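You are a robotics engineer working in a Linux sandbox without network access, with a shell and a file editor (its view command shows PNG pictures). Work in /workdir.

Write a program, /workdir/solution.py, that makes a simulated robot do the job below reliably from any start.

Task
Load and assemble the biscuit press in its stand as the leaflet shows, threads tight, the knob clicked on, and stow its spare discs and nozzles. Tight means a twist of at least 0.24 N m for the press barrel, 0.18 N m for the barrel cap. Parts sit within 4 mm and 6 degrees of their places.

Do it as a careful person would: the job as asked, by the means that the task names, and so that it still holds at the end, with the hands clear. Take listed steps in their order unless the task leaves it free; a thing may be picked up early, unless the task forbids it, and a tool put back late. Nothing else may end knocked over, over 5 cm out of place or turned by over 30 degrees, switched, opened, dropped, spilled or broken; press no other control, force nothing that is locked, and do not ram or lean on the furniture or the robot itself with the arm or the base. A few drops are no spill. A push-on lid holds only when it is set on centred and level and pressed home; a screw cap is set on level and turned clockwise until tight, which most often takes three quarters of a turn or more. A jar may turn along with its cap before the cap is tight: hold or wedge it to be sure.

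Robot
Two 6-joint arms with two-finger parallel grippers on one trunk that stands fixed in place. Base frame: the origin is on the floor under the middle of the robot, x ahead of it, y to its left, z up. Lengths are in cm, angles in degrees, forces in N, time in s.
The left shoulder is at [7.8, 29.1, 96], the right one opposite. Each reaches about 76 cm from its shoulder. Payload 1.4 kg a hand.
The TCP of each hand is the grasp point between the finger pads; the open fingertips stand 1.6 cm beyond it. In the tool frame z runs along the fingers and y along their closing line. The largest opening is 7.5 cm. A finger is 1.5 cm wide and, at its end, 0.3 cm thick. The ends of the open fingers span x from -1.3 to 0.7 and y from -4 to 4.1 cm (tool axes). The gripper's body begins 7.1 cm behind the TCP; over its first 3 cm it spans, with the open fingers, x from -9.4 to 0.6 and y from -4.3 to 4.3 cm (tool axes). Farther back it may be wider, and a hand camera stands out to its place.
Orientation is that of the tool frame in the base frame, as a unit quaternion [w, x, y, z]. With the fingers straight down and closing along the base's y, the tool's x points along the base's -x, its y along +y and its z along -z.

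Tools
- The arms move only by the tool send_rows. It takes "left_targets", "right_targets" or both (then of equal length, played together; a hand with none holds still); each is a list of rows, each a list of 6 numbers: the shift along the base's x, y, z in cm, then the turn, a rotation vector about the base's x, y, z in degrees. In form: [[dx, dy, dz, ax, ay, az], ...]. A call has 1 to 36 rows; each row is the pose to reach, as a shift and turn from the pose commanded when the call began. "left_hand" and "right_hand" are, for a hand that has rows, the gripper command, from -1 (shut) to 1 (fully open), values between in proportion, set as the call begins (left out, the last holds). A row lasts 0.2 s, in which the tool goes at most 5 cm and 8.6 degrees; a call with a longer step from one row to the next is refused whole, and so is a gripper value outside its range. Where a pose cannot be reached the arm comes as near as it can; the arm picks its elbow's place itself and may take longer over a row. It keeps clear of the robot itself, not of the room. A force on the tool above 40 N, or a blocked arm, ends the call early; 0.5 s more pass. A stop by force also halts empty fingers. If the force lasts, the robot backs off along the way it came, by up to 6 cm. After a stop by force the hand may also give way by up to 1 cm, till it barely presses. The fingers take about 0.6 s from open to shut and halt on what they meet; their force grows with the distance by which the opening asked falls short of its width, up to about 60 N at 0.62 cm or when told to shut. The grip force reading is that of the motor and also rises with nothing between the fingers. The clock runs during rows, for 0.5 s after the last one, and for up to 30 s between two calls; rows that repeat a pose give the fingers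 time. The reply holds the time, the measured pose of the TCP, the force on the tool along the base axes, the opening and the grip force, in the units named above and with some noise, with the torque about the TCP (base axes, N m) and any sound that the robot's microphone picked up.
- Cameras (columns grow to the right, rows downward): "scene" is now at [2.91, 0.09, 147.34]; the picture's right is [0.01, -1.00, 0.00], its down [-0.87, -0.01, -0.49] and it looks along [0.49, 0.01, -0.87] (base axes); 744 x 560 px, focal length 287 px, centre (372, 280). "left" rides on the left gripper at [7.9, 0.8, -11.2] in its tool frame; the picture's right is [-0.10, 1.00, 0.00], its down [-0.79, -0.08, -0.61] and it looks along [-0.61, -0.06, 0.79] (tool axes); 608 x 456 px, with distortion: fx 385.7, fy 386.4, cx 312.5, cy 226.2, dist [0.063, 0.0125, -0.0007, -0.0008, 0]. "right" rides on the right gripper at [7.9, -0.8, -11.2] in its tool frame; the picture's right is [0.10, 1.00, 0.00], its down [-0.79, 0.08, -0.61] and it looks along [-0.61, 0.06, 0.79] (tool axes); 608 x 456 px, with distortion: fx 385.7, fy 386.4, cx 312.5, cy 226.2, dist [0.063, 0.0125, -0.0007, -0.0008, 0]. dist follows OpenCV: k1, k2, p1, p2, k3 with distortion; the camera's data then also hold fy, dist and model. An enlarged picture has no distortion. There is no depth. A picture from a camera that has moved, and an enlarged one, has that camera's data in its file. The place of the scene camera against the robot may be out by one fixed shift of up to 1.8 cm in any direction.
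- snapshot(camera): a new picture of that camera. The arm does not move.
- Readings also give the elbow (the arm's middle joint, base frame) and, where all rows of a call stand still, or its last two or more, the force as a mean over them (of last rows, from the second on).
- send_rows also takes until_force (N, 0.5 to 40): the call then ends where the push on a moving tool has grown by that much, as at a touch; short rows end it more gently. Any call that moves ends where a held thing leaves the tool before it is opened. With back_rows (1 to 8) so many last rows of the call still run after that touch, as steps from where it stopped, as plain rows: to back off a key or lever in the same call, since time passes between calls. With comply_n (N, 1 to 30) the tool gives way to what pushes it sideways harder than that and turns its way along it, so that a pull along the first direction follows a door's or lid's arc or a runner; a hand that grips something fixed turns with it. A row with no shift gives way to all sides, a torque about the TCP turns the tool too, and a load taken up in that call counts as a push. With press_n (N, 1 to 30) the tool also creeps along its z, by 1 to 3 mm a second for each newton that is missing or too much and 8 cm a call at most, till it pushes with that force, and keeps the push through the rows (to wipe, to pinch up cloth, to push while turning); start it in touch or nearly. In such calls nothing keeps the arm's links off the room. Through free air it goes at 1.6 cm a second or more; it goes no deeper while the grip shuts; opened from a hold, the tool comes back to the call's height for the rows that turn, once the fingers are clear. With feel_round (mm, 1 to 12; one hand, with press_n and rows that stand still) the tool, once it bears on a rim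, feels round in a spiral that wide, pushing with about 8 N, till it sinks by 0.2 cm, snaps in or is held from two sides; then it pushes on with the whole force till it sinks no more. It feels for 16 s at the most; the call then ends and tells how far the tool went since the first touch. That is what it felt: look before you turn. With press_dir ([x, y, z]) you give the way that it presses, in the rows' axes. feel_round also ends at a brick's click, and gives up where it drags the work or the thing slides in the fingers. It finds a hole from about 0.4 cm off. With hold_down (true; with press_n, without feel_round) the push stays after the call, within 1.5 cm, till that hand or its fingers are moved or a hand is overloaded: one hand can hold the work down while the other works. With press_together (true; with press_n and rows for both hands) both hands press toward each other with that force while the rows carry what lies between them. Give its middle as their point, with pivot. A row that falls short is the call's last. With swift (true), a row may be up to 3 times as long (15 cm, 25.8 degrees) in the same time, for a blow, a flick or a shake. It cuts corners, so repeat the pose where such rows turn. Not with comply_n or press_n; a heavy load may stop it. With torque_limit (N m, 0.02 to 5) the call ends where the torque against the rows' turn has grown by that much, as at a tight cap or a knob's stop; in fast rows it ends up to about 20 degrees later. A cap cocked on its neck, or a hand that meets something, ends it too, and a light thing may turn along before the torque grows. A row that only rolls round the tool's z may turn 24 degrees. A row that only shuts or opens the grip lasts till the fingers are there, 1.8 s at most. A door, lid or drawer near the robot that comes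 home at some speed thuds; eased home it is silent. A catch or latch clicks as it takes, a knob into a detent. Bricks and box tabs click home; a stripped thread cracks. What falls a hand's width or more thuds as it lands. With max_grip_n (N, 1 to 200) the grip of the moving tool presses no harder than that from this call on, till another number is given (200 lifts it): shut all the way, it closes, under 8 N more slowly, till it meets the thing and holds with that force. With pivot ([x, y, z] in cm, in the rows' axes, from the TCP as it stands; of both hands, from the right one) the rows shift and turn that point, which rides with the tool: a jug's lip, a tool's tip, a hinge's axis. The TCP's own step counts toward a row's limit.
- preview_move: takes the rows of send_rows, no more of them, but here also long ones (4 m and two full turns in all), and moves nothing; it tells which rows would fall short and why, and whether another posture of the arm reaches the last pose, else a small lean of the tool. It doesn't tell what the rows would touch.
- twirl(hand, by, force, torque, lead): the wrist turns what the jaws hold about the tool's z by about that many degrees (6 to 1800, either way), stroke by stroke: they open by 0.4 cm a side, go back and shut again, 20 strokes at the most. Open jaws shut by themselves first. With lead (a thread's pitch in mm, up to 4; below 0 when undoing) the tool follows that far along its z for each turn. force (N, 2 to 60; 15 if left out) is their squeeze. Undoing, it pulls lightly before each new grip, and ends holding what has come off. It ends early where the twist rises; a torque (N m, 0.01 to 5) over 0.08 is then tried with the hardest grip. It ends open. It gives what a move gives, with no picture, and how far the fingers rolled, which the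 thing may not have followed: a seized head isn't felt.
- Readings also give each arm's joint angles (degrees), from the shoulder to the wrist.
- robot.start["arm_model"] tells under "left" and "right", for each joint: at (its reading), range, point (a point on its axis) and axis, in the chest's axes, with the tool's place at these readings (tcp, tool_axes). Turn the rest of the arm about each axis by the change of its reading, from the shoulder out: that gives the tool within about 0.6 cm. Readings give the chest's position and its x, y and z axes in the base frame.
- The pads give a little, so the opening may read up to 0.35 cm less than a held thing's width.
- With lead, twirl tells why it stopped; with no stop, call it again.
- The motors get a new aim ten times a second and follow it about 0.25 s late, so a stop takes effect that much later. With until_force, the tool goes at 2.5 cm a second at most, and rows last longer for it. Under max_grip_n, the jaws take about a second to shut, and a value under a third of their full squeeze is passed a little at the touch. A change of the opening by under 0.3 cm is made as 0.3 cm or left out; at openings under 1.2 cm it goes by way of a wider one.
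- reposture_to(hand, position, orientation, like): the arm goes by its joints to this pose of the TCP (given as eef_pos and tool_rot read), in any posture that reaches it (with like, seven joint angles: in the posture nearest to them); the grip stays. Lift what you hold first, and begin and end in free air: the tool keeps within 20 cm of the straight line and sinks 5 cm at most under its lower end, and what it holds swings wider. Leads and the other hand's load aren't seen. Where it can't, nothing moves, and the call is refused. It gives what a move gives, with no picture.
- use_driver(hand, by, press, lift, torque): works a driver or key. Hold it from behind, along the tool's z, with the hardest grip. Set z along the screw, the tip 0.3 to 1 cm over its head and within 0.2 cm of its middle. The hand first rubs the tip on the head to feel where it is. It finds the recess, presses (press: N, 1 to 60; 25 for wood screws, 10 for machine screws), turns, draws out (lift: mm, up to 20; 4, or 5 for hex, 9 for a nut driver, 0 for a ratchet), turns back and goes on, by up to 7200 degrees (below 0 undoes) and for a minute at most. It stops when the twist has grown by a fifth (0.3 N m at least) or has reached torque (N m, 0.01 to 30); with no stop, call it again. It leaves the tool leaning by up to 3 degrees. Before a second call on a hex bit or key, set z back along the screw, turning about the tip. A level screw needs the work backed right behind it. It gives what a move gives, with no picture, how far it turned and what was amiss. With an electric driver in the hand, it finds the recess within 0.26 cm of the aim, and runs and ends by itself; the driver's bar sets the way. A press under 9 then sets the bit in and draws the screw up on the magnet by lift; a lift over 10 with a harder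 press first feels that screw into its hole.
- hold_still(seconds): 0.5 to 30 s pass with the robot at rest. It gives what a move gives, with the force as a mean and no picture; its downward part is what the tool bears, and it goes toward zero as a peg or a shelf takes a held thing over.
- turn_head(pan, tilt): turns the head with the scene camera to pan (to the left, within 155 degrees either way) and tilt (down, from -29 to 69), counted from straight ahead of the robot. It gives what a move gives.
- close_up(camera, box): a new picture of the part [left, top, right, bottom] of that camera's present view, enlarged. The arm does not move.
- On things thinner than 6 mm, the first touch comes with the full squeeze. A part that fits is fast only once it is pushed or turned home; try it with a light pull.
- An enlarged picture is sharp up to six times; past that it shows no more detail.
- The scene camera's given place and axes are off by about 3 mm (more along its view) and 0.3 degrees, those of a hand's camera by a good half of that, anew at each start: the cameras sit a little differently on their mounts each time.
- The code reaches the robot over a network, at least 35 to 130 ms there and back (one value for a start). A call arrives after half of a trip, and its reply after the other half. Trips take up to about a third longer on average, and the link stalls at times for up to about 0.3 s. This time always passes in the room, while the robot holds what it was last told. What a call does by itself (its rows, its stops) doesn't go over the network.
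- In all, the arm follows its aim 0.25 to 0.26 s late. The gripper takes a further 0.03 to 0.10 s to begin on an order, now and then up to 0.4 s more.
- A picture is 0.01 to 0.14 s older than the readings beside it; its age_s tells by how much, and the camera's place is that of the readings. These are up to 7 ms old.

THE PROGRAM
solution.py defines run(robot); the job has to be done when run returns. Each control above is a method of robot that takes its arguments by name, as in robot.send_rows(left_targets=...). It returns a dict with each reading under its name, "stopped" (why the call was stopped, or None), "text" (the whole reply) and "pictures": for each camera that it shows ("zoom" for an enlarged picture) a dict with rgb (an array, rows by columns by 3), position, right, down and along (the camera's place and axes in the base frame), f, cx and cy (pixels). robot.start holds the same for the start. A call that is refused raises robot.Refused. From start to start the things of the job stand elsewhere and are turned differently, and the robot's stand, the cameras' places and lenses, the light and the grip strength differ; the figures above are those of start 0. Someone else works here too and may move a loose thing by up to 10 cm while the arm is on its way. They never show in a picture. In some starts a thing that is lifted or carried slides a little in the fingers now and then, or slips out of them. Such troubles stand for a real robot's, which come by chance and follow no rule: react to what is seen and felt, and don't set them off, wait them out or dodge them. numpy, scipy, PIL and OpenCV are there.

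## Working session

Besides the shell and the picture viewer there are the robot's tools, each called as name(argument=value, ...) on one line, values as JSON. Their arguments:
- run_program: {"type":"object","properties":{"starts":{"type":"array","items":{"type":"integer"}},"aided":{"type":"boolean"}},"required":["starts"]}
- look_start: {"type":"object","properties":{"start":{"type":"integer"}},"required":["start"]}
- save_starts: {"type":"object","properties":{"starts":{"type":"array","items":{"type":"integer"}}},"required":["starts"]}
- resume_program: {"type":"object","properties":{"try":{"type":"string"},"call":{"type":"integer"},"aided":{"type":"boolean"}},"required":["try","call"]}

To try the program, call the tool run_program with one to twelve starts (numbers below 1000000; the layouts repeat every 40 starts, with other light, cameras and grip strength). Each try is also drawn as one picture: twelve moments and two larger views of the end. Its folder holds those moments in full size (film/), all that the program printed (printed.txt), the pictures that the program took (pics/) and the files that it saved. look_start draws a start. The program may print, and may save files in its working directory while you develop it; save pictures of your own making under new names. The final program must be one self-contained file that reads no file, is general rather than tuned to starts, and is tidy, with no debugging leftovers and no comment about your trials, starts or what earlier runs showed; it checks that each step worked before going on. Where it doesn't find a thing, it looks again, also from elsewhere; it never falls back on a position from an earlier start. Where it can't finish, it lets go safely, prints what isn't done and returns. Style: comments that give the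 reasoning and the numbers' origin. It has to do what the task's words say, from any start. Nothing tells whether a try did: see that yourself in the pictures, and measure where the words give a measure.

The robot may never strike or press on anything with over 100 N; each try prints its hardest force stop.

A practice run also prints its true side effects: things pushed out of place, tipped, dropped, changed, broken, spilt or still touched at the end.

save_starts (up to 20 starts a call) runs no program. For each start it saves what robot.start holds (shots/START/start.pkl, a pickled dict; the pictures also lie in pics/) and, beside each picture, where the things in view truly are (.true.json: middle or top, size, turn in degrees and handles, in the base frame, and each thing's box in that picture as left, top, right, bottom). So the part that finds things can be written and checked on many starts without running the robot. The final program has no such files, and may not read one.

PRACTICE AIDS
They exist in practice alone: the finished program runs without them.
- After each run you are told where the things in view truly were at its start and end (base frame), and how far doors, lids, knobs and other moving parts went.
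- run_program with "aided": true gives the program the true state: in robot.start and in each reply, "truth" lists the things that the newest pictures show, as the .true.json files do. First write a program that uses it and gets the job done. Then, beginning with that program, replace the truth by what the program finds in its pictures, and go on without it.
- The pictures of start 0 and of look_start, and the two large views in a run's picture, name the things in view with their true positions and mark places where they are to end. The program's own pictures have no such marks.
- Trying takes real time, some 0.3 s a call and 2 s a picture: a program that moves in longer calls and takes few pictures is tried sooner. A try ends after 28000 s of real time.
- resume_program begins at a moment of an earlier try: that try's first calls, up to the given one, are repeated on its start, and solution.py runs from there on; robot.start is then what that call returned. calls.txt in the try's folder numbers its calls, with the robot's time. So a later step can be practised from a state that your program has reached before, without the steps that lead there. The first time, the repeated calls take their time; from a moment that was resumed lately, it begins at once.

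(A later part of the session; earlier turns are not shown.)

```bash
cd /workdir; cat src/j_job.py
```

```text
# ---------------------------------------------------------------------------
# The job.
# ---------------------------------------------------------------------------

PUSH = 18.0     # N. The loose stand turns along at 0.2 N m; each newton of a push from above adds 0.04 N m to that.
STRIDE = 10.0   # degrees between two looks at the twist, which grows by 0.04 N m a degree once a thread is home


class Step:
    """One picture of the leaflet. seat: the part's place in the stand's frame; short: how far above that the
    hand ends its way down; entry: how much higher again the part is clear of what it goes into;
    twist: what a thread is tightened to, in N m: twice what the task asks, for friction blurs the reading by 0.1 N m;
    rim: the height above its end at which the part may catch; slack: how far short of its end it still counts as in."""

    def __init__(self, name, seat, short, entry, receiver=None, twist=0.0, click=False, rim=None, slack=0.4):
        self.name, self.seat, self.short, self.entry = name, seat, short, entry
        self.receiver, self.twist, self.click, self.rim, self.slack = receiver, twist, click, rim or entry, slack
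        self.set_on = lifted(seat, short) if twist or click else seat       # where it rests before it is made fast


STEPS = [
    Step("ring", pose((*SOCKET, BOARD)), 0, 0.6, slack=0.3),
    Step("red disc", pose((*SOCKET, 2.6)), 1.4, 0, "ring"),
    Step("barrel", pose((*SOCKET, 3.0)), 0.6, 0.2, "ring", twist=0.48),
    Step("dough", pose((*SOCKET, 3.0)), 8.0, 2.0, "barrel", slack=0.8),
    Step("plunger", pose((*SOCKET, 8.0)), 0, 5.0, "barrel", slack=2),
    Step("cap", pose((*SOCKET, 12.05)), 0.6, 4.55, "plunger", twist=0.36, rim=3.4, slack=0.8),
    Step("knob", pose((*SOCKET, 16.05)), 0.3, 0.85, "plunger", click=True, slack=0.45),
    Step("blue disc", on_edge(*SLOTS[0], BOARD), 0.7, 0.9, slack=0.5),
    Step("yellow disc", on_edge(*SLOTS[1], BOARD), 0.7, 0.9, slack=0.5),
    Step("first nozzle", pose((*PEGS[0], BOARD)), 0, 1.2),
    Step("second nozzle", pose((*PEGS[1], BOARD)), 0, 1.2)]


def clockwise(T, degrees):
    return T @ upright((0, 0, 0), -np.asarray(degrees, float))


class Job(Handler):
    """The leaflet's steps, their checks, and what is done when one goes wrong."""

    def turning_range(self, part, at):
        """The arm, the grip at the start of a stroke and the stroke's length with which a part is best turned."""
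        grips, costs, _ = rim_grips(part, 30)
        costs = costs + (angle_from_down(grips[:, :3, 2]) / 31) ** 2       # a tilted hand has to swing round as it turns
        turns, options = np.arange(0, 360, STRIDE), []
        for arm in self.arms:
            each = self.grip_costs(arm, clockwise(at, turns), grips, part.width + 1.2, HOVER, self.room.bodies(part))
            for count in range(3, 19):
                total = costs + np.mean([np.roll(each, -k, 0) for k in range(count + 1)], axis=0) + 30 / count
                first, grip = np.unravel_index(total.argmin(), total.shape)
                options.append((total.min(), arm, clockwise(pose(), turns[first]) @ grips[grip], count * STRIDE))
        cost, *choice = min(options, key=lambda option: option[0])
        if not np.isfinite(cost):
            raise Failure(f"no hand has room to turn the {part.name}")
        return choice

    def stroke(self, arm, at, grip, length, twist, idle, felt):
        """Turns what the hand grips by up to length degrees, pushing down: in one go while the thread runs free,
        then bit by bit. idle collects what the twist reads on a free thread. Returns the angle and the twist at the end.
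        A stop takes effect 0.3 s late, so the rows are 3 degrees short: the twist then overshoots by under 0.2 N m."""
        turned, stopped, free = 0.0, False, 0.0
        while turned < length and felt < twist:
            if turned > free + 2 * STRIDE:      # enough to tighten it twice over
                raise Failure("the stand turns along")
            further = min(turned + (STRIDE / 4 if stopped or felt > 0.12 else STRIDE if felt > 0.06 else length), length)
            path = arm.solve(clockwise(at, np.linspace(turned, further, max(int((further - turned) / 3), 3) + 1)) @ grip)
            try:
                arm.bear_down(path, PUSH, **{"torque_limit": 0.18} if further - turned > STRIDE else {})
            except Stopped:
                if further - turned <= STRIDE:
                    raise
                turned = free = max(90 - wrap(heading((inv(at) @ arm.tool() @ inv(grip))[:3, 0]) + 90), 0)
                stopped = True
                continue
            turned, stopped, reading = further, False, arm.read("moment")[2]
            felt = reading - np.median(idle)
            if felt < 0.12:
                idle.append(reading)
                free = turned
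        return turned, felt

    def screw(self, step, part):
        """Turns a part that sits on its thread until it is tight, taking a new grip for each stroke."""
        def place():
            return self.stand.pose @ lifted(step.seat, step.short / 2)
        part.seat = lifted(step.seat, step.short / 2)
        arm, grip, length = self.turning_range(part, place())
        arm.set_fingers(part.width + 1.2)
        self.bring(arm, lifted(place() @ grip, HOVER))
        self.sight_work(arm, part)
        arm.settle(lifted(place() @ grip, 2), tolerance=(0.15, 0.4))
        arm.line(place() @ grip, 0.6)
        total, idle, felt = 0.0, [0.07], 0.0
        while felt < step.twist:
            if total > 1800:
                raise Failure(f"the {part.name} does not take its thread")
            if total:
                arm.follow(arm.solve(clockwise(place(), np.linspace(length, 0, int(length / 7) + 2)[1:]) @ grip))
            self.sight_work(arm, part)
            arm.settle(place() @ grip, tolerance=(0.1, 0.2))
            arm.set_fingers(0, 45)
            turned, felt = self.stroke(arm, place(), grip, length, step.twist, idle, felt)
            total += turned
            arm.play([arm.rest(arm.joints)] * 2)
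            arm.set_fingers(part.width + 1.2, 45)
        arm.rise(HOVER)
        self.sight_turned_stand(arm, step.seat)
        self.check(arm, part, step.seat)

    def sight_turned_stand(self, arm, seat):
        """Finds out how far the stand has turned along with the last twist of a thread."""
        self.bring(arm, self.look_out(arm, arm.tool(), seat))
        picture = self.picture(arm.name)
        picture.pose, covariance, _ = arm.camera()
        others = neighbours(picture, self.stand, self.in_view(arm))
        fits = [Fit(picture, Body(self.stand.solids, T), lying(0.15, 1.5, 0.01), others, covariance).refine()
                for T in clockwise(self.stand.pose @ seat, np.arange(0, 40, 3)) @ inv(seat)]
        best = max(fits, key=lambda fit: fit.score)
        if best.score > max(1.15 * fits[0].score, FOUND):
            self.stand.pose = best.pose

    def side_grips(self, back=0.0, up=0.0):
        """Tool poses all round the rod, in the 2.5 cm between cap and knob, with the fingers' slanted edges
        flat on the cap and their upper corners 0.65 cm past the rod's axis; or so far back and up from there."""
        cap, R = self.parts["cap"], about(2, np.arange(0, 360, 5)) @ about(1, 54) @ DOWN
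        inward = unit(R[:, :, 2] * (1, 1, 0))
        return pose(cap.pose[:3, 3] + Z * (cap.height + up) - R @ TIP_CORNERS[0] - (0.15 + back) * inward, R)

    def pushes(self, up):
        """Tool poses, leaning by up to 45 degrees, with the lowest corner of the shut fingertips so far above the knob."""
        knob = self.parts["knob"]
        leans = [(a, b, 0) for a in range(-45, 46, 15) for b in range(-45, 46, 15) if np.hypot(a, b) <= 45]
        R = (about(2, np.arange(0, 360, 15))[:, None] @ rot(leans) @ DOWN).reshape(-1, 3, 3)
        corners = np.array([R @ corner for corner in TIP_CORNERS])
        return pose(apply(knob.pose, Z * knob.height) + up * Z - corners[corners[..., 2].argmin(0), np.arange(len(R))], R)

    def share_out(self):
        """Which arm holds the rod with which side grip, and which pushes the knob with which push."""
        room, options = self.room, []
        others = room.bodies(*(self.parts[name] for name in ("cap", "plunger", "knob")))
        below_knob = room.bodies(self.parts["knob"])
        for holder, pusher in (self.arms, self.arms[::-1]):
            holds = sum(room.cost(holder, T, hand_balls(3), others, 2) for T in (self.side_grips(), self.side_grips(4, 1.5)))
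            for grip in np.flatnonzero(np.isfinite(holds))[::2]:
                room.busy = {holder: arm_balls(holder, holder.solve(self.side_grips()[grip, None]), hand_balls(0.7))}
                costs = sum(room.cost(pusher, self.pushes(up), hand_balls(0), below_knob, 4) for up in (0, 3))
                fine = np.isfinite(costs)
                costs[fine] += [holds[grip] + (angle_from_down(T[:3, 2]) / 25) ** 2 + (pusher.give(pusher.solve(T)) / 0.55) ** 4
                                for T in self.pushes(0)[fine]]
                options.append((costs.min(), holder, grip, pusher, costs.argmin()))
        room.busy = {}
        cost, *choice = min(options, key=lambda option: option[0], default=[np.inf])
        if not np.isfinite(cost):
            raise Failure("the hands cannot both get at the knob")
        return choice

    def clamp_rod(self, arm, grip):
        """Pinches the rod with the fingers resting on the cap. A push on the knob then goes into the cap, not the dough."""
        arm.set_fingers(3)
        self.bring(arm, self.side_grips(4, 1.5)[grip])
        # The fingers come in 1 cm above the cap: any lower, and they may drag it along.
        for opening, back, up in ((3, 2.5, 1), (3, 0, 1), (3, 0, 0.4), (1.5, 0, 0.3)):
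            arm.set_fingers(opening)
            picture = self.picture(arm.name)
            self.sight_stand(arm, picture)
            self.sight(arm, picture, self.parts["cap"], spread(0.05, 0.3), 0.4)
            arm.settle(self.side_grips(back, up)[grip], tolerance=(0.1, 0.2))
        self.lower(arm, self.side_grips(0, -0.15)[grip])
        arm.set_fingers(0)
        if arm.opening < 0.3:
            raise Failure("the fingers missed the rod")

    def push_knob(self, arm, push):
        """Pushes on the knob with the shut fingertips, harder and harder. Tells whether it was heard to snap on."""
        arm.set_fingers(0, 20)
        self.bring(arm, self.pushes(3)[push])
        self.sight_work(arm, self.parts["knob"])
        arm.settle(self.pushes(0.6)[push], tolerance=(0.1, 0.2))
        arm.line(self.pushes(-0.15)[push], 0.25)
        q = arm.joints
        snapped = any("snap" in arm.pulse(q, force)["text"] for force in range(14, 33, 3))      # it takes about 19 N
        arm.play([arm.rest(q)] * 2)
        return snapped

    def click_on(self):
        """Clicks the knob on: one hand holds the rod up while the other pushes."""
        holder, grip, pusher, push = self.share_out()
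        try:
            self.clamp_rod(holder, grip)
            self.keep_still(holder)
            snapped = self.push_knob(pusher, push)
        finally:
            self.back_off(pusher)
            self.park(pusher)
            self.room.busy = {}
            if norm(step_between(holder.tool(), self.side_grips()[grip])[:3]) < 4:      # it has to come out sideways
                holder.set_fingers(3)
                holder.line(lifted(holder.tool(), 0.8))
                holder.line(self.side_grips(4, 1.5)[grip], 0.8)
        if not snapped:
            raise Failure("the knob did not snap on")

    def take(self, step, part):
        """Picks a part up in a grip that suits its place, if need be after moving it to a better spot."""
        for _ in range(5):
            target = self.stand.pose @ lifted(step.seat, step.short + 0.4 * (step.entry == 0))
            for choice in self.grip_choices(part, part.pose, target):
                grasp = self.plan(part, part.pose, [target], step.entry + HOVER, choice)
                if grasp:
                    self.pick(part, grasp)
                    return grasp, inv(target) @ grasp.target
            self.stage(part, target, step.entry + HOVER)
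        raise Failure(f"no hand can take the {part.name} to its place")

    def insert(self, arm, step, goal):
        """Lowers the load into its place; where it sticks, it is lifted out and aimed anew, a little to one side."""
        for count in range(5):
            goal = self.aim(arm, goal, step.entry + 0.8, self.parts.get(step.receiver))
            target = pose(spiral(count, 0.05)) @ self.stand.pose @ goal
            left = self.lower(arm, target @ inv(arm.hold), step.rim, 0.08 + 0.015 * count)
            if step.entry <= 2:     # over so short a way a part may just have slid or tipped between the pads
                if not self.gauge(arm)[1] and step.name == "dough":
                    raise Failure("the dough has tipped in the fingers")
                left = (arm.load.pose - self.stand.pose @ goal)[2, 3]
            if left < step.slack:
                return goal
            arm.line(lifted(arm.tool(), step.entry + 1.5 - left), 0.5)
        raise Failure(f"the {step.name} does not go in")

    def set_on_thread(self, arm, goal):
        """Lowers the barrel until its thread catches. That happens a mere 0.2 cm below the ring's rim, too little
        to go by. A light pull tells for sure, for the ring then comes along."""
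        ring = self.parts["ring"]

        def ring_height():
            picture, _ = self.gauge(arm)
            others = neighbours(picture, ring, self.in_view(arm))
            return track(picture, ring, spread((0.07, 0.07, 0.4), 0.3), others, 0.4).pose[2, 3]
        goal = self.aim(arm, goal, 1.3, ring)
        at_rest = ring_height()
        for hop in range(20):       # the foot has to come down within 0.1 cm, about as close as the camera can aim
            target = pose(spiral(hop, 0.04)) @ self.stand.pose @ goal
            arm.settle(lifted(target, 0.7 if hop else 1.3) @ inv(arm.hold), arm.hold[:3, 3], (0.08, 0.3))
            self.lower(arm, lifted(target, -1) @ inv(arm.hold))
            touching = arm.joints
            arm.settle(lifted(arm.tool(), 0.5), arm.hold[:3, 3], (0.3, 0.1))        # the socket is 0.6 cm deep
            if ring_height() > at_rest + 0.2:
                self.lower(arm, lifted(arm.tool(touching), -0.2))
                return
            # The camera tells best in which direction the barrel's foot lies; the touch tells how far off.
            sight, tool = arm.hold[:3, 3] - arm.mount[:3, 3], arm.tool(touching)
            arm.hold = pose(sight * (target[2, 3] + 0.2 - (tool @ arm.hold)[2, 3]) / (tool[2, :3] @ sight)) @ arm.hold
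        raise Failure("the barrel does not find its thread")

    def set_on_rod(self, arm, goal):
        """Lowers the knob over the rod's end. The dough gives way under the plunger, so the hand gets down whether
        it has hit the hole or not; but a miss pushes back with 3 to 5 N at the full depth, a hit with 1 N at most."""
        for hop in range(12):
            if hop % 4 == 0:
                goal = self.aim(arm, goal, 1.65, self.parts["plunger"])
            target = pose(spiral(hop, 0.08)) @ self.stand.pose @ goal
            arm.settle(lifted(target, 1.25) @ inv(arm.hold), arm.hold[:3, 3], (0.06, 0.2))
            left = self.lower(arm, lifted(target, -0.15) @ inv(arm.hold))
            if arm.support() + 4 * max(left, 0) < 2.1 + 0.07 * hop:       # a hand that stops higher feels less
                return
            arm.line(lifted(arm.tool(), 1.6 - left), 0.5)
        raise Failure("the knob does not find the rod")

    def put(self, step):
        """Takes a step's part to its place, lets go, and checks that it sits there."""
        part = self.parts[step.name]
        if part.name == "red disc" and norm(part.middle - self.parts["ring"].middle) < 1.5:
            return self.check(self.nudge(part), part, step.seat)
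        grasp, turn = self.take(step, part)
        arm, goal = grasp.arm, lifted(step.seat, step.short) @ turn
        if part.name == "barrel":
            self.set_on_thread(arm, goal)
        elif part.name == "knob":
            self.set_on_rod(arm, goal)
        elif part.name == "red disc":       # it is dropped in, with the lower corners of the fingertips just above the rim
            corner = apply(goal @ grasp.grip, TIP_CORNERS)[:, 2].min()
            goal = self.insert(arm, step, lifted(goal, max(step.seat[2, 3] + step.short + 0.05 - corner, 0)))
            arm.settle(self.stand.pose @ goal @ inv(arm.hold), arm.hold[:3, 3], (0.05, 0.3))
        else:
            self.insert(arm, step, goal)
        self.release(arm, grasp.width + 0.8, HOVER)
        self.check(arm, part, step.set_on @ turn)

    def sight_dropped(self, arm, picture, disc):
        """The pose of a disc dropped into the ring: flat, or hanging with one edge on the rim and the other in the hole.
        Deep shade blurs its edges there, so it is the red area that decides."""
        ring, view = self.parts["ring"], inv(picture.pose)
        others = [body for body in neighbours(picture, ring, self.in_view(arm)) if body is not disc]
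        at = Fit(picture, ring, spread(0.1, 0.3), others).slide(0.4).refine().pose
        outline = picture.pixel(apply(at, ring.corners))
        grid = np.stack(np.meshgrid(*np.linspace(outline.min(0), outline.max(0), 60).T), -1)
        red = (sample(picture.likeness("red"), grid) > 0.6).astype(np.uint8)
        red = cv2.morphologyEx(red, cv2.MORPH_OPEN, np.ones((3, 3), np.uint8))
        if not red.any():
            return None
        red, rays = cv2.fillConvexPoly(red, cv2.convexHull(cv2.findNonZero(red)), 1).ravel() > 0, picture.rays(grid)
        behind = cast([(ring.solids, view @ at)] + [(body.solids, view @ body.pose) for body in others], rays)[0]

        def overlap(T):
            shown = cast([(disc.solids, view @ T)], rays)[0] < behind
            return (shown & red).sum() / (shown | red).sum()
        flat = [pose((shift, 0, 0.4)) for shift in (0, 0.08)]
        hanging = [pose((shift, 0, 1.1), about(1, -21)) @ pose(-0.2 * Z) for shift in (0.15, 0.35)]
        best = max((at @ upright((0, 0, 0), a) @ T for a in range(0, 360, 30) for T in flat + hanging), key=overlap)
        return best if overlap(best) > 0.75 else None

    def sight_seated(self, arm, picture, part):
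        """Fits a part in its seat and returns its pose, or None if it is not seen there."""
        if part.name == "red disc":
            return self.sight_dropped(arm, picture, part)
        if part.name == "dough":        # the barrel's wall blurs its edges; its colour shows through the barrel's mouth
            fit = Fit(picture, part, EXACT, neighbours(picture, part, self.in_view(arm)))
            return part.pose if fit.colour_share(0) > 0.72 else None
        lean = 1.5 if part.name in ("plunger", "knob") else 3       # the barrel and the rod leave these little play
        return part.pose if self.sight(arm, picture, part, spread(0.25, lean), 0.6) else None

    def check(self, arm, part, seat):
        """Makes sure that a part sits in a seat; what one look doubts, two more decide. No seat lets a part lean
        by over 5 degrees, and a look may add 3 to that."""
        part.seat, seen = seat, None
        self.move_with_stand()
        self.bring(arm, self.look_out(arm, arm.tool(), seat, part))
        near = self.nearer(part.middle)
        further = self.views(near, part.middle, 28, 2, slant=0) if part.name == "dough" else self.views(near, part.middle, 24, 2)
        for arm, picture in zip((arm, near, near), chain([self.picture(arm.name)], further)):
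            if not self.sight_stand(arm, picture):
                continue
            expected, found = part.pose, self.sight_seated(arm, picture, part)
            self.move_with_stand()
            if found is not None:
                seen, off = found, inv(expected) @ found
                lean = abs(wrap(angle(off[:3, 2], Z), 180 if part.two_sided else 360))
                shift = apply(off, Z * part.height / 2) - Z * part.height / 2
                shift[2] *= 0.5 if part.name == "barrel" else 1     # clear walls show their height poorly
                if norm(shift) < 0.4 and lean < 8:
                    part.leads, part.ghost = [], None
                    return
        if part.name == "red disc" and seen is not None:
            part.pose, part.leads, part.ghost = seen, [], None
        else:
            part.leads, part.ghost = part.leads + [part.middle], Body(part.solids, part.pose)
        part.seat, part.done = None, False
        raise Failure(f"the {part.name} is not seen in its place")

    def nudge(self, disc):
        """Brings a disc that hangs on the ring's rim into the ring: the fingertips come down on that rim, or on
        the disc's edge, and wipe inward. They rise without opening, or they would hook the ring."""
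        ring = self.parts["ring"]
        R = about(2, heading(disc.pose[:3, 2]) + np.array([[90], [-90]])) @ about(1, np.arange(-30, 31, 10)) @ DOWN

        def tools(up):
            dip = np.abs(R[..., 2, :1]) * TIP_CORNERS[1, 0]      # of the fingertips' lower corners
            return pose(apply(ring.pose, Z * ring.height) + (up + dip) * Z - R @ TIP, R).reshape(-1, 4, 4)
        costs = np.array([self.room.cost(arm, tools(0), hand_balls(5.3), self.room.bodies(disc, ring)) for arm in self.arms])
        side, k = np.unravel_index((costs + (angle_from_down(tools(0)[:, :3, 2]) / 22) ** 2).argmin(), costs.shape)
        arm = self.arms[side]
        arm.set_fingers(5.3)
        self.bring(arm, tools(HOVER)[k])
        for up in (1.5, 0.8):
            self.sight_work(arm, ring)
            arm.settle(tools(up)[k], tolerance=(0.1, 0.2))
        arm.line(tools(-0.3)[k], 0.25)
        arm.set_fingers(3.2, 10)
        arm.line(tools(HOVER)[k], 0.8)
        return arm

    def back_off(self, arm):
        """Lifts a hand until it is clear of all things."""
        for _ in range(4):
            if self.room.clearance(arm, arm.joints[None], self.balls(arm), self.room.bodies())[0] < 2:
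                arm.rise(2)

    def free_hands(self):
        """Puts back what a hand still holds, lets go of all else, and lifts the hands clear."""
        self.room.busy = {}
        for arm in self.arms:
            arm.play([arm.rest(arm.joints)] * 4)
            part = arm.load
            if arm.has_lost_load:
                part.leads.append(np.r_[(arm.tool() @ arm.hold)[:2, 3], self.room.table + 2])
                arm.load, part.held, part.pose = None, False, None
                arm.rise(5)       # it may have landed on end right between the fingers
            elif part:
                self.back_off(arm)
                self.set_down(arm, arm.taken_from)
            elif arm.read("finger_force") > 2:
                arm.set_fingers(min(arm.opening + 1.5, FULL_OPENING))
            self.back_off(arm)

    def recover(self, step):
        """After a mishap: frees the hands, and finds out anew where the parts of this step are."""
        part, holder = self.parts[step.name], max(self.arms, key=lambda arm: norm(arm.joints - PARKED))
        self.free_hands()
        self.look_round()
        if part.seat is not None or any(norm((place - (self.stand.pose @ step.seat)[:3, 3])[:2]) < 4 for place in part.leads):
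            with suppress(Failure):
                self.check(holder, part, step.set_on if part.seat is None else part.seat)
        before = STEPS[STEPS.index(step) - 1]       # the one part that no later one hides or locks in
        receiver = self.parts[before.name]
        if part.seat is None and before.name == step.receiver and not before.twist and receiver.seat is not None:
            with suppress(Failure):
                self.check(holder, receiver, receiver.seat)

    def carry_out(self, step):
        """Does a step, or what is left of it."""
        part = self.parts[step.name]
        for arm in self.arms:
            arm.reset_aim()
        self.find_missing()     # all of them, for the arms can keep clear only of what is known
        if part.pose is None:
            raise Failure(f"the {part.name} is nowhere to be seen")
        if part.seat is None:
            self.put(step)
        if step.twist:
            self.screw(step, part)
        if step.click:
            self.click_on()
        part.done = True

    def to_do(self):
        return [step for step in STEPS if not self.parts[step.name].done]

    def work(self):
        """Does the leaflet's first open step, again and again, until none is left or one keeps going wrong."""
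        mishaps, failed = Counter(), None
        while self.to_do():
            try:
                if failed:
                    self.recover(failed)
                failed = None
                self.carry_out(self.to_do()[0])
            except (Failure, ValueError, cv2.error) as failure:     # a picture that shows nothing of use can upset a fit
                failed = failed or self.to_do()[0]
                mishaps[failed] += 1
                print(f"At the {failed.name}: {failure}.")
                if mishaps[failed] == 10:
                    return


def run(robot):
    job = Job(robot)
    try:
        job.survey()
        job.work()
    except Exception as error:      # whatever has gone wrong, the hands still have to let go
        print(f"Stopped early: {error}.")
    try:
        job.free_hands()
        for arm in job.arms:
            job.park(arm)
    except Failure as failure:
        print(f"The hands are not clear: {failure}.")
    print(f"Not done: {', '.join(step.name for step in job.to_do())}." if job.to_do() else "The press is assembled.")
```

```bash
cd /workdir; awk '$2>700 && $2<1030' runs/089_start212/calls.txt | awk '{printf "%s:%s:%s ", $1,$2,$4} END{print ""}' | fold -w 4000; ls runs/089_start212/pics | head -400 | tr '\n' ' ' | cut -c1-3000; ls runs/089_start212/film; ls runs/089_start212
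```

```text
302:700.5:send_rows 303:705.6:send_rows 304:706.7:reposture_to 305:709.0:send_rows 306:713.2:send_rows 307:714.8:send_rows 308:716.5:send_rows 309:721.1:send_rows 310:721.4:snapshot 311:724.2:send_rows 312:729.0:send_rows 313:730.0:reposture_to 314:732.2:send_rows 315:736.5:send_rows 316:738.1:send_rows 317:739.7:send_rows 318:744.4:send_rows 319:745.0:snapshot 320:747.0:send_rows 321:748.8:send_rows 322:751.4:send_rows 323:756.3:send_rows 324:757.4:reposture_to 325:759.6:send_rows 326:763.3:send_rows 327:764.5:reposture_to 328:766.7:send_rows 329:768.6:send_rows 330:770.4:send_rows 331:772.0:send_rows 332:773.9:send_rows 333:776.0:send_rows 334:778.2:send_rows 335:778.5:snapshot 336:779.5:snapshot 337:780.9:reposture_to 338:781.9:reposture_to 339:783.5:send_rows 340:786.2:send_rows 341:788.0:send_rows 342:788.3:snapshot 343:790.1:send_rows 344:793.2:send_rows 345:793.5:snapshot 346:795.7:send_rows 347:797.5:send_rows 348:799.4:send_rows 349:802.0:send_rows 350:802.3:snapshot 351:804.3:send_rows 352:806.2:send_rows 353:809.9:send_rows 354:812.7:send_rows 355:815.6:send_rows 356:815.9:snapshot 357:819.5:send_rows 358:821.4:send_rows 359:821.7:snapshot 360:823.9:send_rows 361:825.7:send_rows 362:827.5:send_rows 363:829.4:send_rows 364:831.3:send_rows 365:833.2:send_rows 366:835.6:send_rows 367:835.9:snapshot 368:843.3:send_rows 369:846.1:send_rows 370:848.3:send_rows 371:848.7:snapshot 372:854.3:send_rows 373:860.5:send_rows 374:860.8:snapshot 375:869.6:send_rows 376:871.1:send_rows 377:871.4:snapshot 378:873.2:send_rows 379:875.3:send_rows 380:880.3:send_rows 381:880.6:close_up 382:881.1:close_up 383:881.6:close_up 384:882.1:close_up 385:905.9:snapshot 386:913.1:send_rows 387:914.6:send_rows 388:914.9:snapshot 389:923.4:send_rows 390:924.8:send_rows 391:925.1:snapshot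 392:926.4:reposture_to 393:927.4:reposture_to 394:932.5:send_rows 395:934.3:send_rows 396:934.6:snapshot 397:954.7:send_rows 398:955.0:snapshot 399:976.2:send_rows 400:976.6:snapshot 401:981.9:send_rows 402:982.2:snapshot 403:986.0:send_rows 404:986.4:snapshot 405:989.4:send_rows 406:989.8:snapshot 407:1007.1:send_rows 408:1007.4:snapshot 409:1026.4:send_rows 410:1026.7:snapshot 
000_left.json 000_left.png 000_right.json 000_right.png 000_scene.json 000_scene.png 007_scene.json 007_scene.png 008_zoom.json 008_zoom.png 009_zoom.json 009_zoom.png 010_zoom.json 010_zoom.png 011_zoom.json 011_zoom.png 014_left.json 014_left.png 016_left.json 016_left.png 020_right.json 020_right.png 023_right.json 023_right.png 030_left.json 030_left.png 034_left.json 034_left.png 040_left.json 040_left.png 051_left.json 051_left.png 070_right.json 070_right.png 074_right.json 074_right.png 077_right.json 077_right.png 082_right.json 082_right.png 085_right.json 085_right.png 099_right.json 099_right.png 1000_right.json 1000_right.png 1002_right.json 1002_right.png 1004_right.json 1004_right.png 1006_right.json 1006_right.png 1010_left.json 1010_left.png 1012_left.json 1012_left.png 1014_left.json 1014_left.png 1017_right.json 1017_right.png 1020_left.json 1020_left.png 1023_right.json 1023_right.png 1026_left.json 1026_left.png 1028_left.json 1028_left.png 102_right.json 102_right.png 1031_right.json 1031_right.png 1034_left.json 1034_left.png 1036_left.json 1036_left.png 1038_left.json 1038_left.png 1041_right.json 1041_right.png 1043_right.json 1043_right.png 1046_left.json 1046_left.png 1048_left.json 1048_left.png 1051_left.json 1051_left.png 109_right.json 109_right.png 112_right.json 112_right.png 117_right.json 117_right.png 123_right.json 123_right.png 127_right.json 127_right.png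 134_right.json 134_right.png 137_right.json 137_right.png 146_left.json 146_left.png 149_left.json 149_left.png 155_left.json 155_left.png 164_left.json 164_left.png 182_right.json 182_right.png 185_right.json 185_right.png 191_right.json 191_right.png 199_right.json 199_right.png 203_right.json 203_right.png 204_right.json 204_right.png 213_right.json 213_right.png 225_right.json 225_right.png 240_right.json 240_right.png 249_right.json 249_right.png 252_right.json 252_right.png 256_right.json 256_right.png 267_right.json 267_right.png 278_right.json 278_right.png 288_right.json 288_right.png 302_right.json 302_right.png 312_right.json 312_right.png 322_right.json 322_right.png 332_right.json 332_right.png 341_right.json 341_right.png 351_right.json 351_right.png 361_right.json 361_right.png 377_right.json 377_right.png 378_right.json 378_right.png 385_right.json 385_right.png 388_right.json 388_right.png 393_right.json 393_right.png 399_right.json 399_right.png 402_right.json 402_right.png 411_right.json 411_right.png 415_right.json 415_right.png 418_right.json 418_right.png 421_right.json 421_right.png 426_zoom.json 426_zoom.png 427_zoom.json 427_zoom.png 428_zoom.json 428_zoom.png 429_zoom.json 429_zoom.png 430_right.json 430_right.png 433_right.json 433_right.png 437_right.json 437_right.png 442_right.json 442_right.png 444_right.json 444_right.png 447_right.json 447_right.png 449_right.json 449_right.png 451_right.json 451_right.png 453_right.json 453_right.png 455_right.json 455_right.png 457_right.json 457_right.png 460_right.json 460_right.png 463_
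00_0s.png
01_80s.png
02_208s.png
03_329s.png
04_508s.png
05_976s.png
06_1241s.png
07_1717s.png
08_2134s.png
09_2631s.png
10_3617s.png
11_3825s.png
calls.txt
film
film.png
pics
printed.txt
solution.py
```

```bash
cd /workdir; cat src/e_arm.py
```

```text
# ---------------------------------------------------------------------------
# Arms. Moves are planned in joint angles, because the joints' friction and the
# errors of their readings both belong to single joints.
# ---------------------------------------------------------------------------

# Link lengths and joint ranges as robot.start["arm_model"] gives them.
UPPER_ARM, FOREARM, WRIST, HAND = 26.4, np.array([24.5, 0, 6]), 7.4, np.array([4.4, 0, 16.63])
ROLL_MOTOR = np.array([6.8, 0, -WRIST])     # the middle of the motor that stands out ahead of the wrist
LOWEST = np.array([-148, -88, 2, -88, 2, -118.0])
HIGHEST = np.array([173, 118, 175, 88, 178, 118.0])
DOWN = np.diag([-1.0, 1, -1])
PARKED = np.array([-45, 0, 95, 80, 90, 0.0])    # swung outward, clear of the head camera's view of the table
# Friction makes each joint stop this many degrees short of its aim, moving up and moving down.
DRAG = np.array([[0.35, 1.55, 0.75, 1.2, 1.05, 0.85], [0.35, 1.75, 1.45, 1.15, 1.05, 0.85]])
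STIFFNESS = np.array([1.4, 1.4, 1.4, 0.175, 0.175, 0.175])      # N m for each degree that a joint trails its aim
FULL_OPENING = 7.5
TIP = np.array([0, 0, 1.6])     # midway between the fingertips' ends, in the tool frame
TIP_CORNERS = TIP + np.outer((-0.69, 0.69), X)


class Failure(Exception):
    """A step did not work out."""


class Stopped(Failure):
    """The robot ended a move early."""


class Link:
    """The robot, with its latest readings at hand."""

    def __init__(self, robot):
        self.robot, self.reading = robot, dict(robot.start)

    def call(self, control, **arguments):
        try:
            reply = getattr(self.robot, control)(**arguments)
        except self.robot.Refused as refusal:
            raise Failure(f"the robot refused a call: {refusal}") from refusal
        self.reading.update(reply)
        return reply


class Arm:
    """One arm: its kinematics, what its readings miss, what it holds, and its moves."""

    def __init__(self, link, name):
        self.link, self.name, self.side = link, name, 1 if name == "right" else -1
        self.base = np.array(link.reading["chest position"]) + (6, -30 * self.side, 0)
        self.aim, self.drag = self.joints, DRAG.copy()
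        shot, q = link.reading["pictures"][name], self.read("tool_rot")
        self.mount = inv(pose(self.read("eef_pos"), Rotation.from_quat(np.roll(q, -1)).as_matrix())) @ camera_pose(shot)
        self.mount_doubt = spread(0.16, 0.15)
        # What the readings miss: an offset for each joint, a shift of the whole arm against the
        # head camera, and a small remainder that holds only near the posture of the last picture.
        self.error = np.zeros(15)
        self.doubt = np.diag(np.r_[[2.5] * 6, [1.0] * 3, [0.15] * 3, [0.3] * 3] ** 2)
        self.looked_from = self.joints
        self.load, self.hold = None, None       # the part in the hand, and its pose in the tool frame
        self.taken_from, self.held_width = None, 0.0

    def read(self, key):
        return np.array(self.link.reading[f"{self.name}_{key}"], float)

    @property
    def joints(self):
        return np.delete(self.read("joint angles"), 2)

    @property
    def opening(self):
        return float(self.read("opening"))

    @property
    def touches(self):
        """Whether the hand bears on something. In free air the upward force reads within 1.2 N of zero."""
        return self.read("contact_force")[2] > 1.6

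    @property
    def has_lost_load(self):
        return self.load is not None and (self.opening < self.held_width / 2 or self.read("finger_force") < 1)

    def support(self):
        """The upward force on the hand, as a mean over a short rest."""
        self.play([self.aim] * 4)
        return self.read("mean force")[2]

    def chain(self, q):
        """Elbow, wrist, tool pose and roll motor for joint angles (or an array of them), taken at face value."""
        q0, q1, q2, q3, q4, q5 = np.moveaxis(q, -1, 0)
        turret = about(2, self.side * q0)
        elbow = self.base + turret @ (2 * X) + turret @ about(1, q1) @ (UPPER_ARM * Z)
        wrist = elbow + turret @ about(1, q1 + q2 - 90) @ FOREARM
        pitch = turret @ about(1, q1 + q2 + q3 - 180)
        R = pitch @ about(0, self.side * (90 - q4)) @ about(2, -self.side * q5) @ DOWN
        return elbow, wrist, pose(wrist - pitch @ (WRIST * Z) + R @ HAND, R), wrist + pitch @ ROLL_MOTOR

    def tool(self, q=None, error=None):
        """Where the tool truly is at these readings."""
        q, error = self.joints if q is None else q, self.error if error is None else error
        return nudged(self.chain(q + error[:6])[2], np.r_[error[6:9], 0, 0, 0] + error[9:])

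    def solve(self, T):
        """The readings at which the tool truly is at T (NaN out of reach); undoes tool()."""
        T = nudged(T, -np.r_[self.error[6:9], 0, 0, 0] - self.error[9:])
        x, y, z = np.moveaxis(T[..., :3, 3] - T[..., :3, :3] @ HAND - self.base, -1, 0)
        azimuth = np.degrees(np.arctan2(y, x))
        M = about(2, -azimuth) @ T[..., :3, :3] @ DOWN
        pitch, roll = np.arctan2(M[..., 0, 2], M[..., 2, 2]), np.arctan2(M[..., 1, 0], M[..., 1, 1])
        out, up = np.hypot(x, y) - 2 + WRIST * np.sin(pitch), z + WRIST * np.cos(pitch)
        span, forearm = np.hypot(out, up), norm(FOREARM)
        with np.errstate(invalid="ignore"):
            q1 = np.arctan2(out, up) - np.arccos((UPPER_ARM ** 2 + span ** 2 - forearm ** 2) / (2 * UPPER_ARM * span))
            q2 = np.arccos((span ** 2 - UPPER_ARM ** 2 - forearm ** 2) / (2 * UPPER_ARM * forearm))
        q2 = q2 + np.arctan2(FOREARM[2], FOREARM[0])
        q4 = np.pi / 2 + self.side * np.arcsin(np.clip(M[..., 1, 2], -1, 1))
        q = [self.side * np.radians(azimuth), q1, q2, pitch + np.pi - q1 - q2, q4, -self.side * roll]
        return np.degrees(np.stack(q, -1)) - self.error[:6]

    # -- learning the errors from pictures --

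    def camera(self):
        """The hand camera's pose, its covariance, and how the pose depends on the errors."""
        kept = np.exp(-norm((self.joints - self.looked_from) / (40, 40, 40, 60, 60, 120)))
        fade = np.r_[np.ones(9), np.full(6, kept)]
        self.error, self.doubt = self.error * fade, self.doubt * np.outer(fade, fade)
        self.doubt[9:, 9:] += spread(0.15, 0.3) * (1 - kept ** 2) + spread(0.02, 0.04)
        self.looked_from = self.joints
        T = self.tool() @ self.mount
        H = np.array([step_between(T, self.tool(error=self.error + 0.01 * e) @ self.mount) for e in np.eye(15)]).T * 100
        return T, H @ self.doubt @ H.T, H

    def learn(self, expected, found, found_covariance):
        T, covariance, H = expected
        gain = self.doubt @ H.T @ np.linalg.inv(covariance)
        self.error = self.error + gain @ step_between(T, found)
        self.doubt = self.doubt - gain @ (covariance - found_covariance) @ gain.T

    # -- moving --

    def play(self, aims, opening=None, **options):
        """Sends joint aims as rows, with more rows between them where a step would be too long."""
        if opening is not None:
            options[f"{self.name}_hand"] = float(np.clip(2 * opening / FULL_OPENING - 1, -1, 1))
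        # A row may be 5 cm and 8.6 degrees long. A load is carried at half that speed, so it doesn't fly far if it slips.
        rows, last, longest = [], self.aim, (2.3, 6) if self.load else (4.5, 8)
        for aim in aims:
            tenths = self.chain(np.linspace(last, aim, 11))[2]
            steps = np.array([step_between(a, b) for a, b in zip(tenths, tenths[1:])]) * 10
            count = int(max(norm(steps[:, :3], axis=1).max() / longest[0], norm(steps[:, 3:], axis=1).max() / longest[1])) + 1
            rows += list(np.linspace(last, aim, count + 1)[1:])
            last = aim
        for first in range(0, len(rows), 36):
            start, batch = self.chain(self.aim)[2], np.array(rows[first:first + 36])
            targets = [step_between(start, T).tolist() for T in self.chain(batch)[2]]
            reply = self.link.call("send_rows", **{f"{self.name}_targets": targets}, **options)
            self.aim = batch[-1]
            if reply["stopped"]:
                self.reset_aim()
                raise Stopped(f"the {self.name} arm was stopped: {reply['stopped']}")
        return reply

    def reset_aim(self):
        """Rows count from the commanded pose, which a stop or a row that falls short makes uncertain.
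        This commands a known one."""
        self.aim = self.joints
        T = self.chain(self.aim)[2]
        with suppress(Failure):
            self.link.call("reposture_to", hand=self.name, position=T[:3, 3].tolist(), like=self.read("joint angles").tolist(),
                           orientation=np.roll(Rotation.from_matrix(T[:3, :3]).as_quat(), 1).tolist())

    def lead(self, direction):
        """How far ahead of the joints the aim has to be for them to move that way."""
        return np.where(direction > 0, self.drag[0], self.drag[1]) * np.sign(direction)

    def rest(self, q):
        """The aim in the middle of the friction's dead band, where the joints stick firmly at q."""
        return q + (self.drag[0] - self.drag[1]) / 2

    def strain(self, q, force):
        """How far the aim has to lie beyond the joint angles q for the TCP to push with a force."""
        levers = np.degrees(self.chain(q + 0.01 * np.eye(6))[2][:, :3, 3] - self.chain(q)[2][:3, 3])       # in metres
        return levers @ force / STIFFNESS

    def give(self, q):
        """By how many cm the aim has to lead the TCP for each newton of a downward push."""
        return norm((self.chain(q + self.strain(q, -Z))[2] - self.chain(q)[2])[:3, 3])

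    def pulse(self, q, force):
        """Pushes straight down from the joint angles q for a second, and eases off within the same call:
        the robot takes an arm for blocked if a call ends with its aim far ahead."""
        return self.play([q + self.strain(q, -push * Z) for push in (force / 2, *[force] * 5, 5, 5)])

    def bear_down(self, path, force, **options):
        """Takes the joints from the first point of a path through the others, pushing straight down, and keeps the push.
        The robot takes an arm for blocked if the aim leads by 14 cm, so a soft posture pushes less than asked."""
        force = min(force, 11 / max(self.give(q) for q in path))
        aims = [q + self.lead(np.sign(q - before)) + self.strain(q, -force * Z) for before, q in zip(path, path[1:])]
        return self.play(aims + aims[-1:] * 2, **options)

    def follow(self, path, **options):
        """Takes the joints through a path, each led by its drag in the direction that it moves.
        What the joints miss at its end corrects the drag for the next move, unless something holds them up."""
        aims, at, way = [], self.joints, np.zeros(6)
        for q in path:
            moving = np.abs(q - at) > 0.06
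            way = np.where(moving, np.sign(q - at), way)
            lead = np.where(way == 0, self.rest(np.zeros(6)), self.lead(way))
            if not aims:
                aims.append(at + lead)
            at = np.where(moving, q, at)
            aims.append(at + lead)
        reply = self.play(aims + [aims[-1]] * 2 + [self.rest(at)], **options)
        if self.has_lost_load:
            raise Failure(f"the {self.load.name} has slipped out of the fingers")
        if not self.touches:
            short = np.clip((at - self.joints) * way, -0.4, 0.4)
            self.drag = np.clip(self.drag + 0.6 * short * np.array([way > 0, way < 0]), 0.4 * DRAG, 1.3 * DRAG + 0.3)
        return reply

    def line(self, T, pitch=1.5, **options):
        """Takes the tool straight to T, by pitch (cm) a row."""
        start = self.tool()
        step = step_between(start, T)
        count = int(max(norm(step[:3]) / pitch, norm(step[3:]) / 5)) + 1
        path = self.solve(np.array([nudged(start, step * (k + 1) / count) for k in range(count)]))
        if np.isnan(path).any():
            raise Failure(f"the {self.name} arm cannot reach that far")
        return self.follow(path, **options)

    def by_wrist(self, q, point, goal):
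        """q with the wrist's joints changed so that a point of the tool comes over goal, at much the same height."""
        def place(joints):
            return apply(self.tool(joints), point) * (1, 1, 0.6)
        J = np.array([place(q + e) - place(q) for e in np.eye(6)[3:]]).T
        miss = np.r_[goal[:2] - place(q)[:2], 0]
        return q + np.r_[0, 0, 0, np.linalg.solve(J.T @ J + np.diag([0.002, 0.002, 0.02]), J.T @ miss)]

    def settle(self, T, point=TIP, tolerance=(0.06, 0.12)):
        """Creeps up on T until a point of the tool is within tolerance, sideways and in height. The big joints
        move in jerks of a millimetre or two, so the last bit is left to the wrist."""
        goal = apply(T, point)
        for count in range(12):
            sideways, height = np.multiply(tolerance, max(count - 4, 1))        # if that takes long, less will do
            miss = goal - apply(self.tool(), point)
            askew = count < 7 and norm(step_between(self.tool(), T)[3:]) > 1.2
            if norm(miss[:2]) > max(sideways, 0.3) or abs(miss[2]) > height or askew:
                self.line(T)
            elif norm(miss[:2]) > sideways:
                self.follow([self.by_wrist(self.joints, point, goal)])
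            else:
                return
        if norm(goal - apply(self.tool(), point)) > 0.8:
            self.reset_aim()
            raise Failure(f"the {self.name} hand does not get where it should")

    def rise(self, height):
        """Lifts the hand straight up or, at full stretch, by swinging the whole arm up: about 1.2 degrees for each cm."""
        T = drawn_up(self.tool(), height)
        if self.solve(T)[2] > 22:
            self.line(T, 0.8)
        else:
            self.follow([self.joints - (0, 1.2 * height, 0, 0, 0, 0)])

    def set_fingers(self, opening, force=200):
        self.play([self.aim] * (7 if opening == 0 or force < 8 else 3), opening, max_grip_n=force)
```

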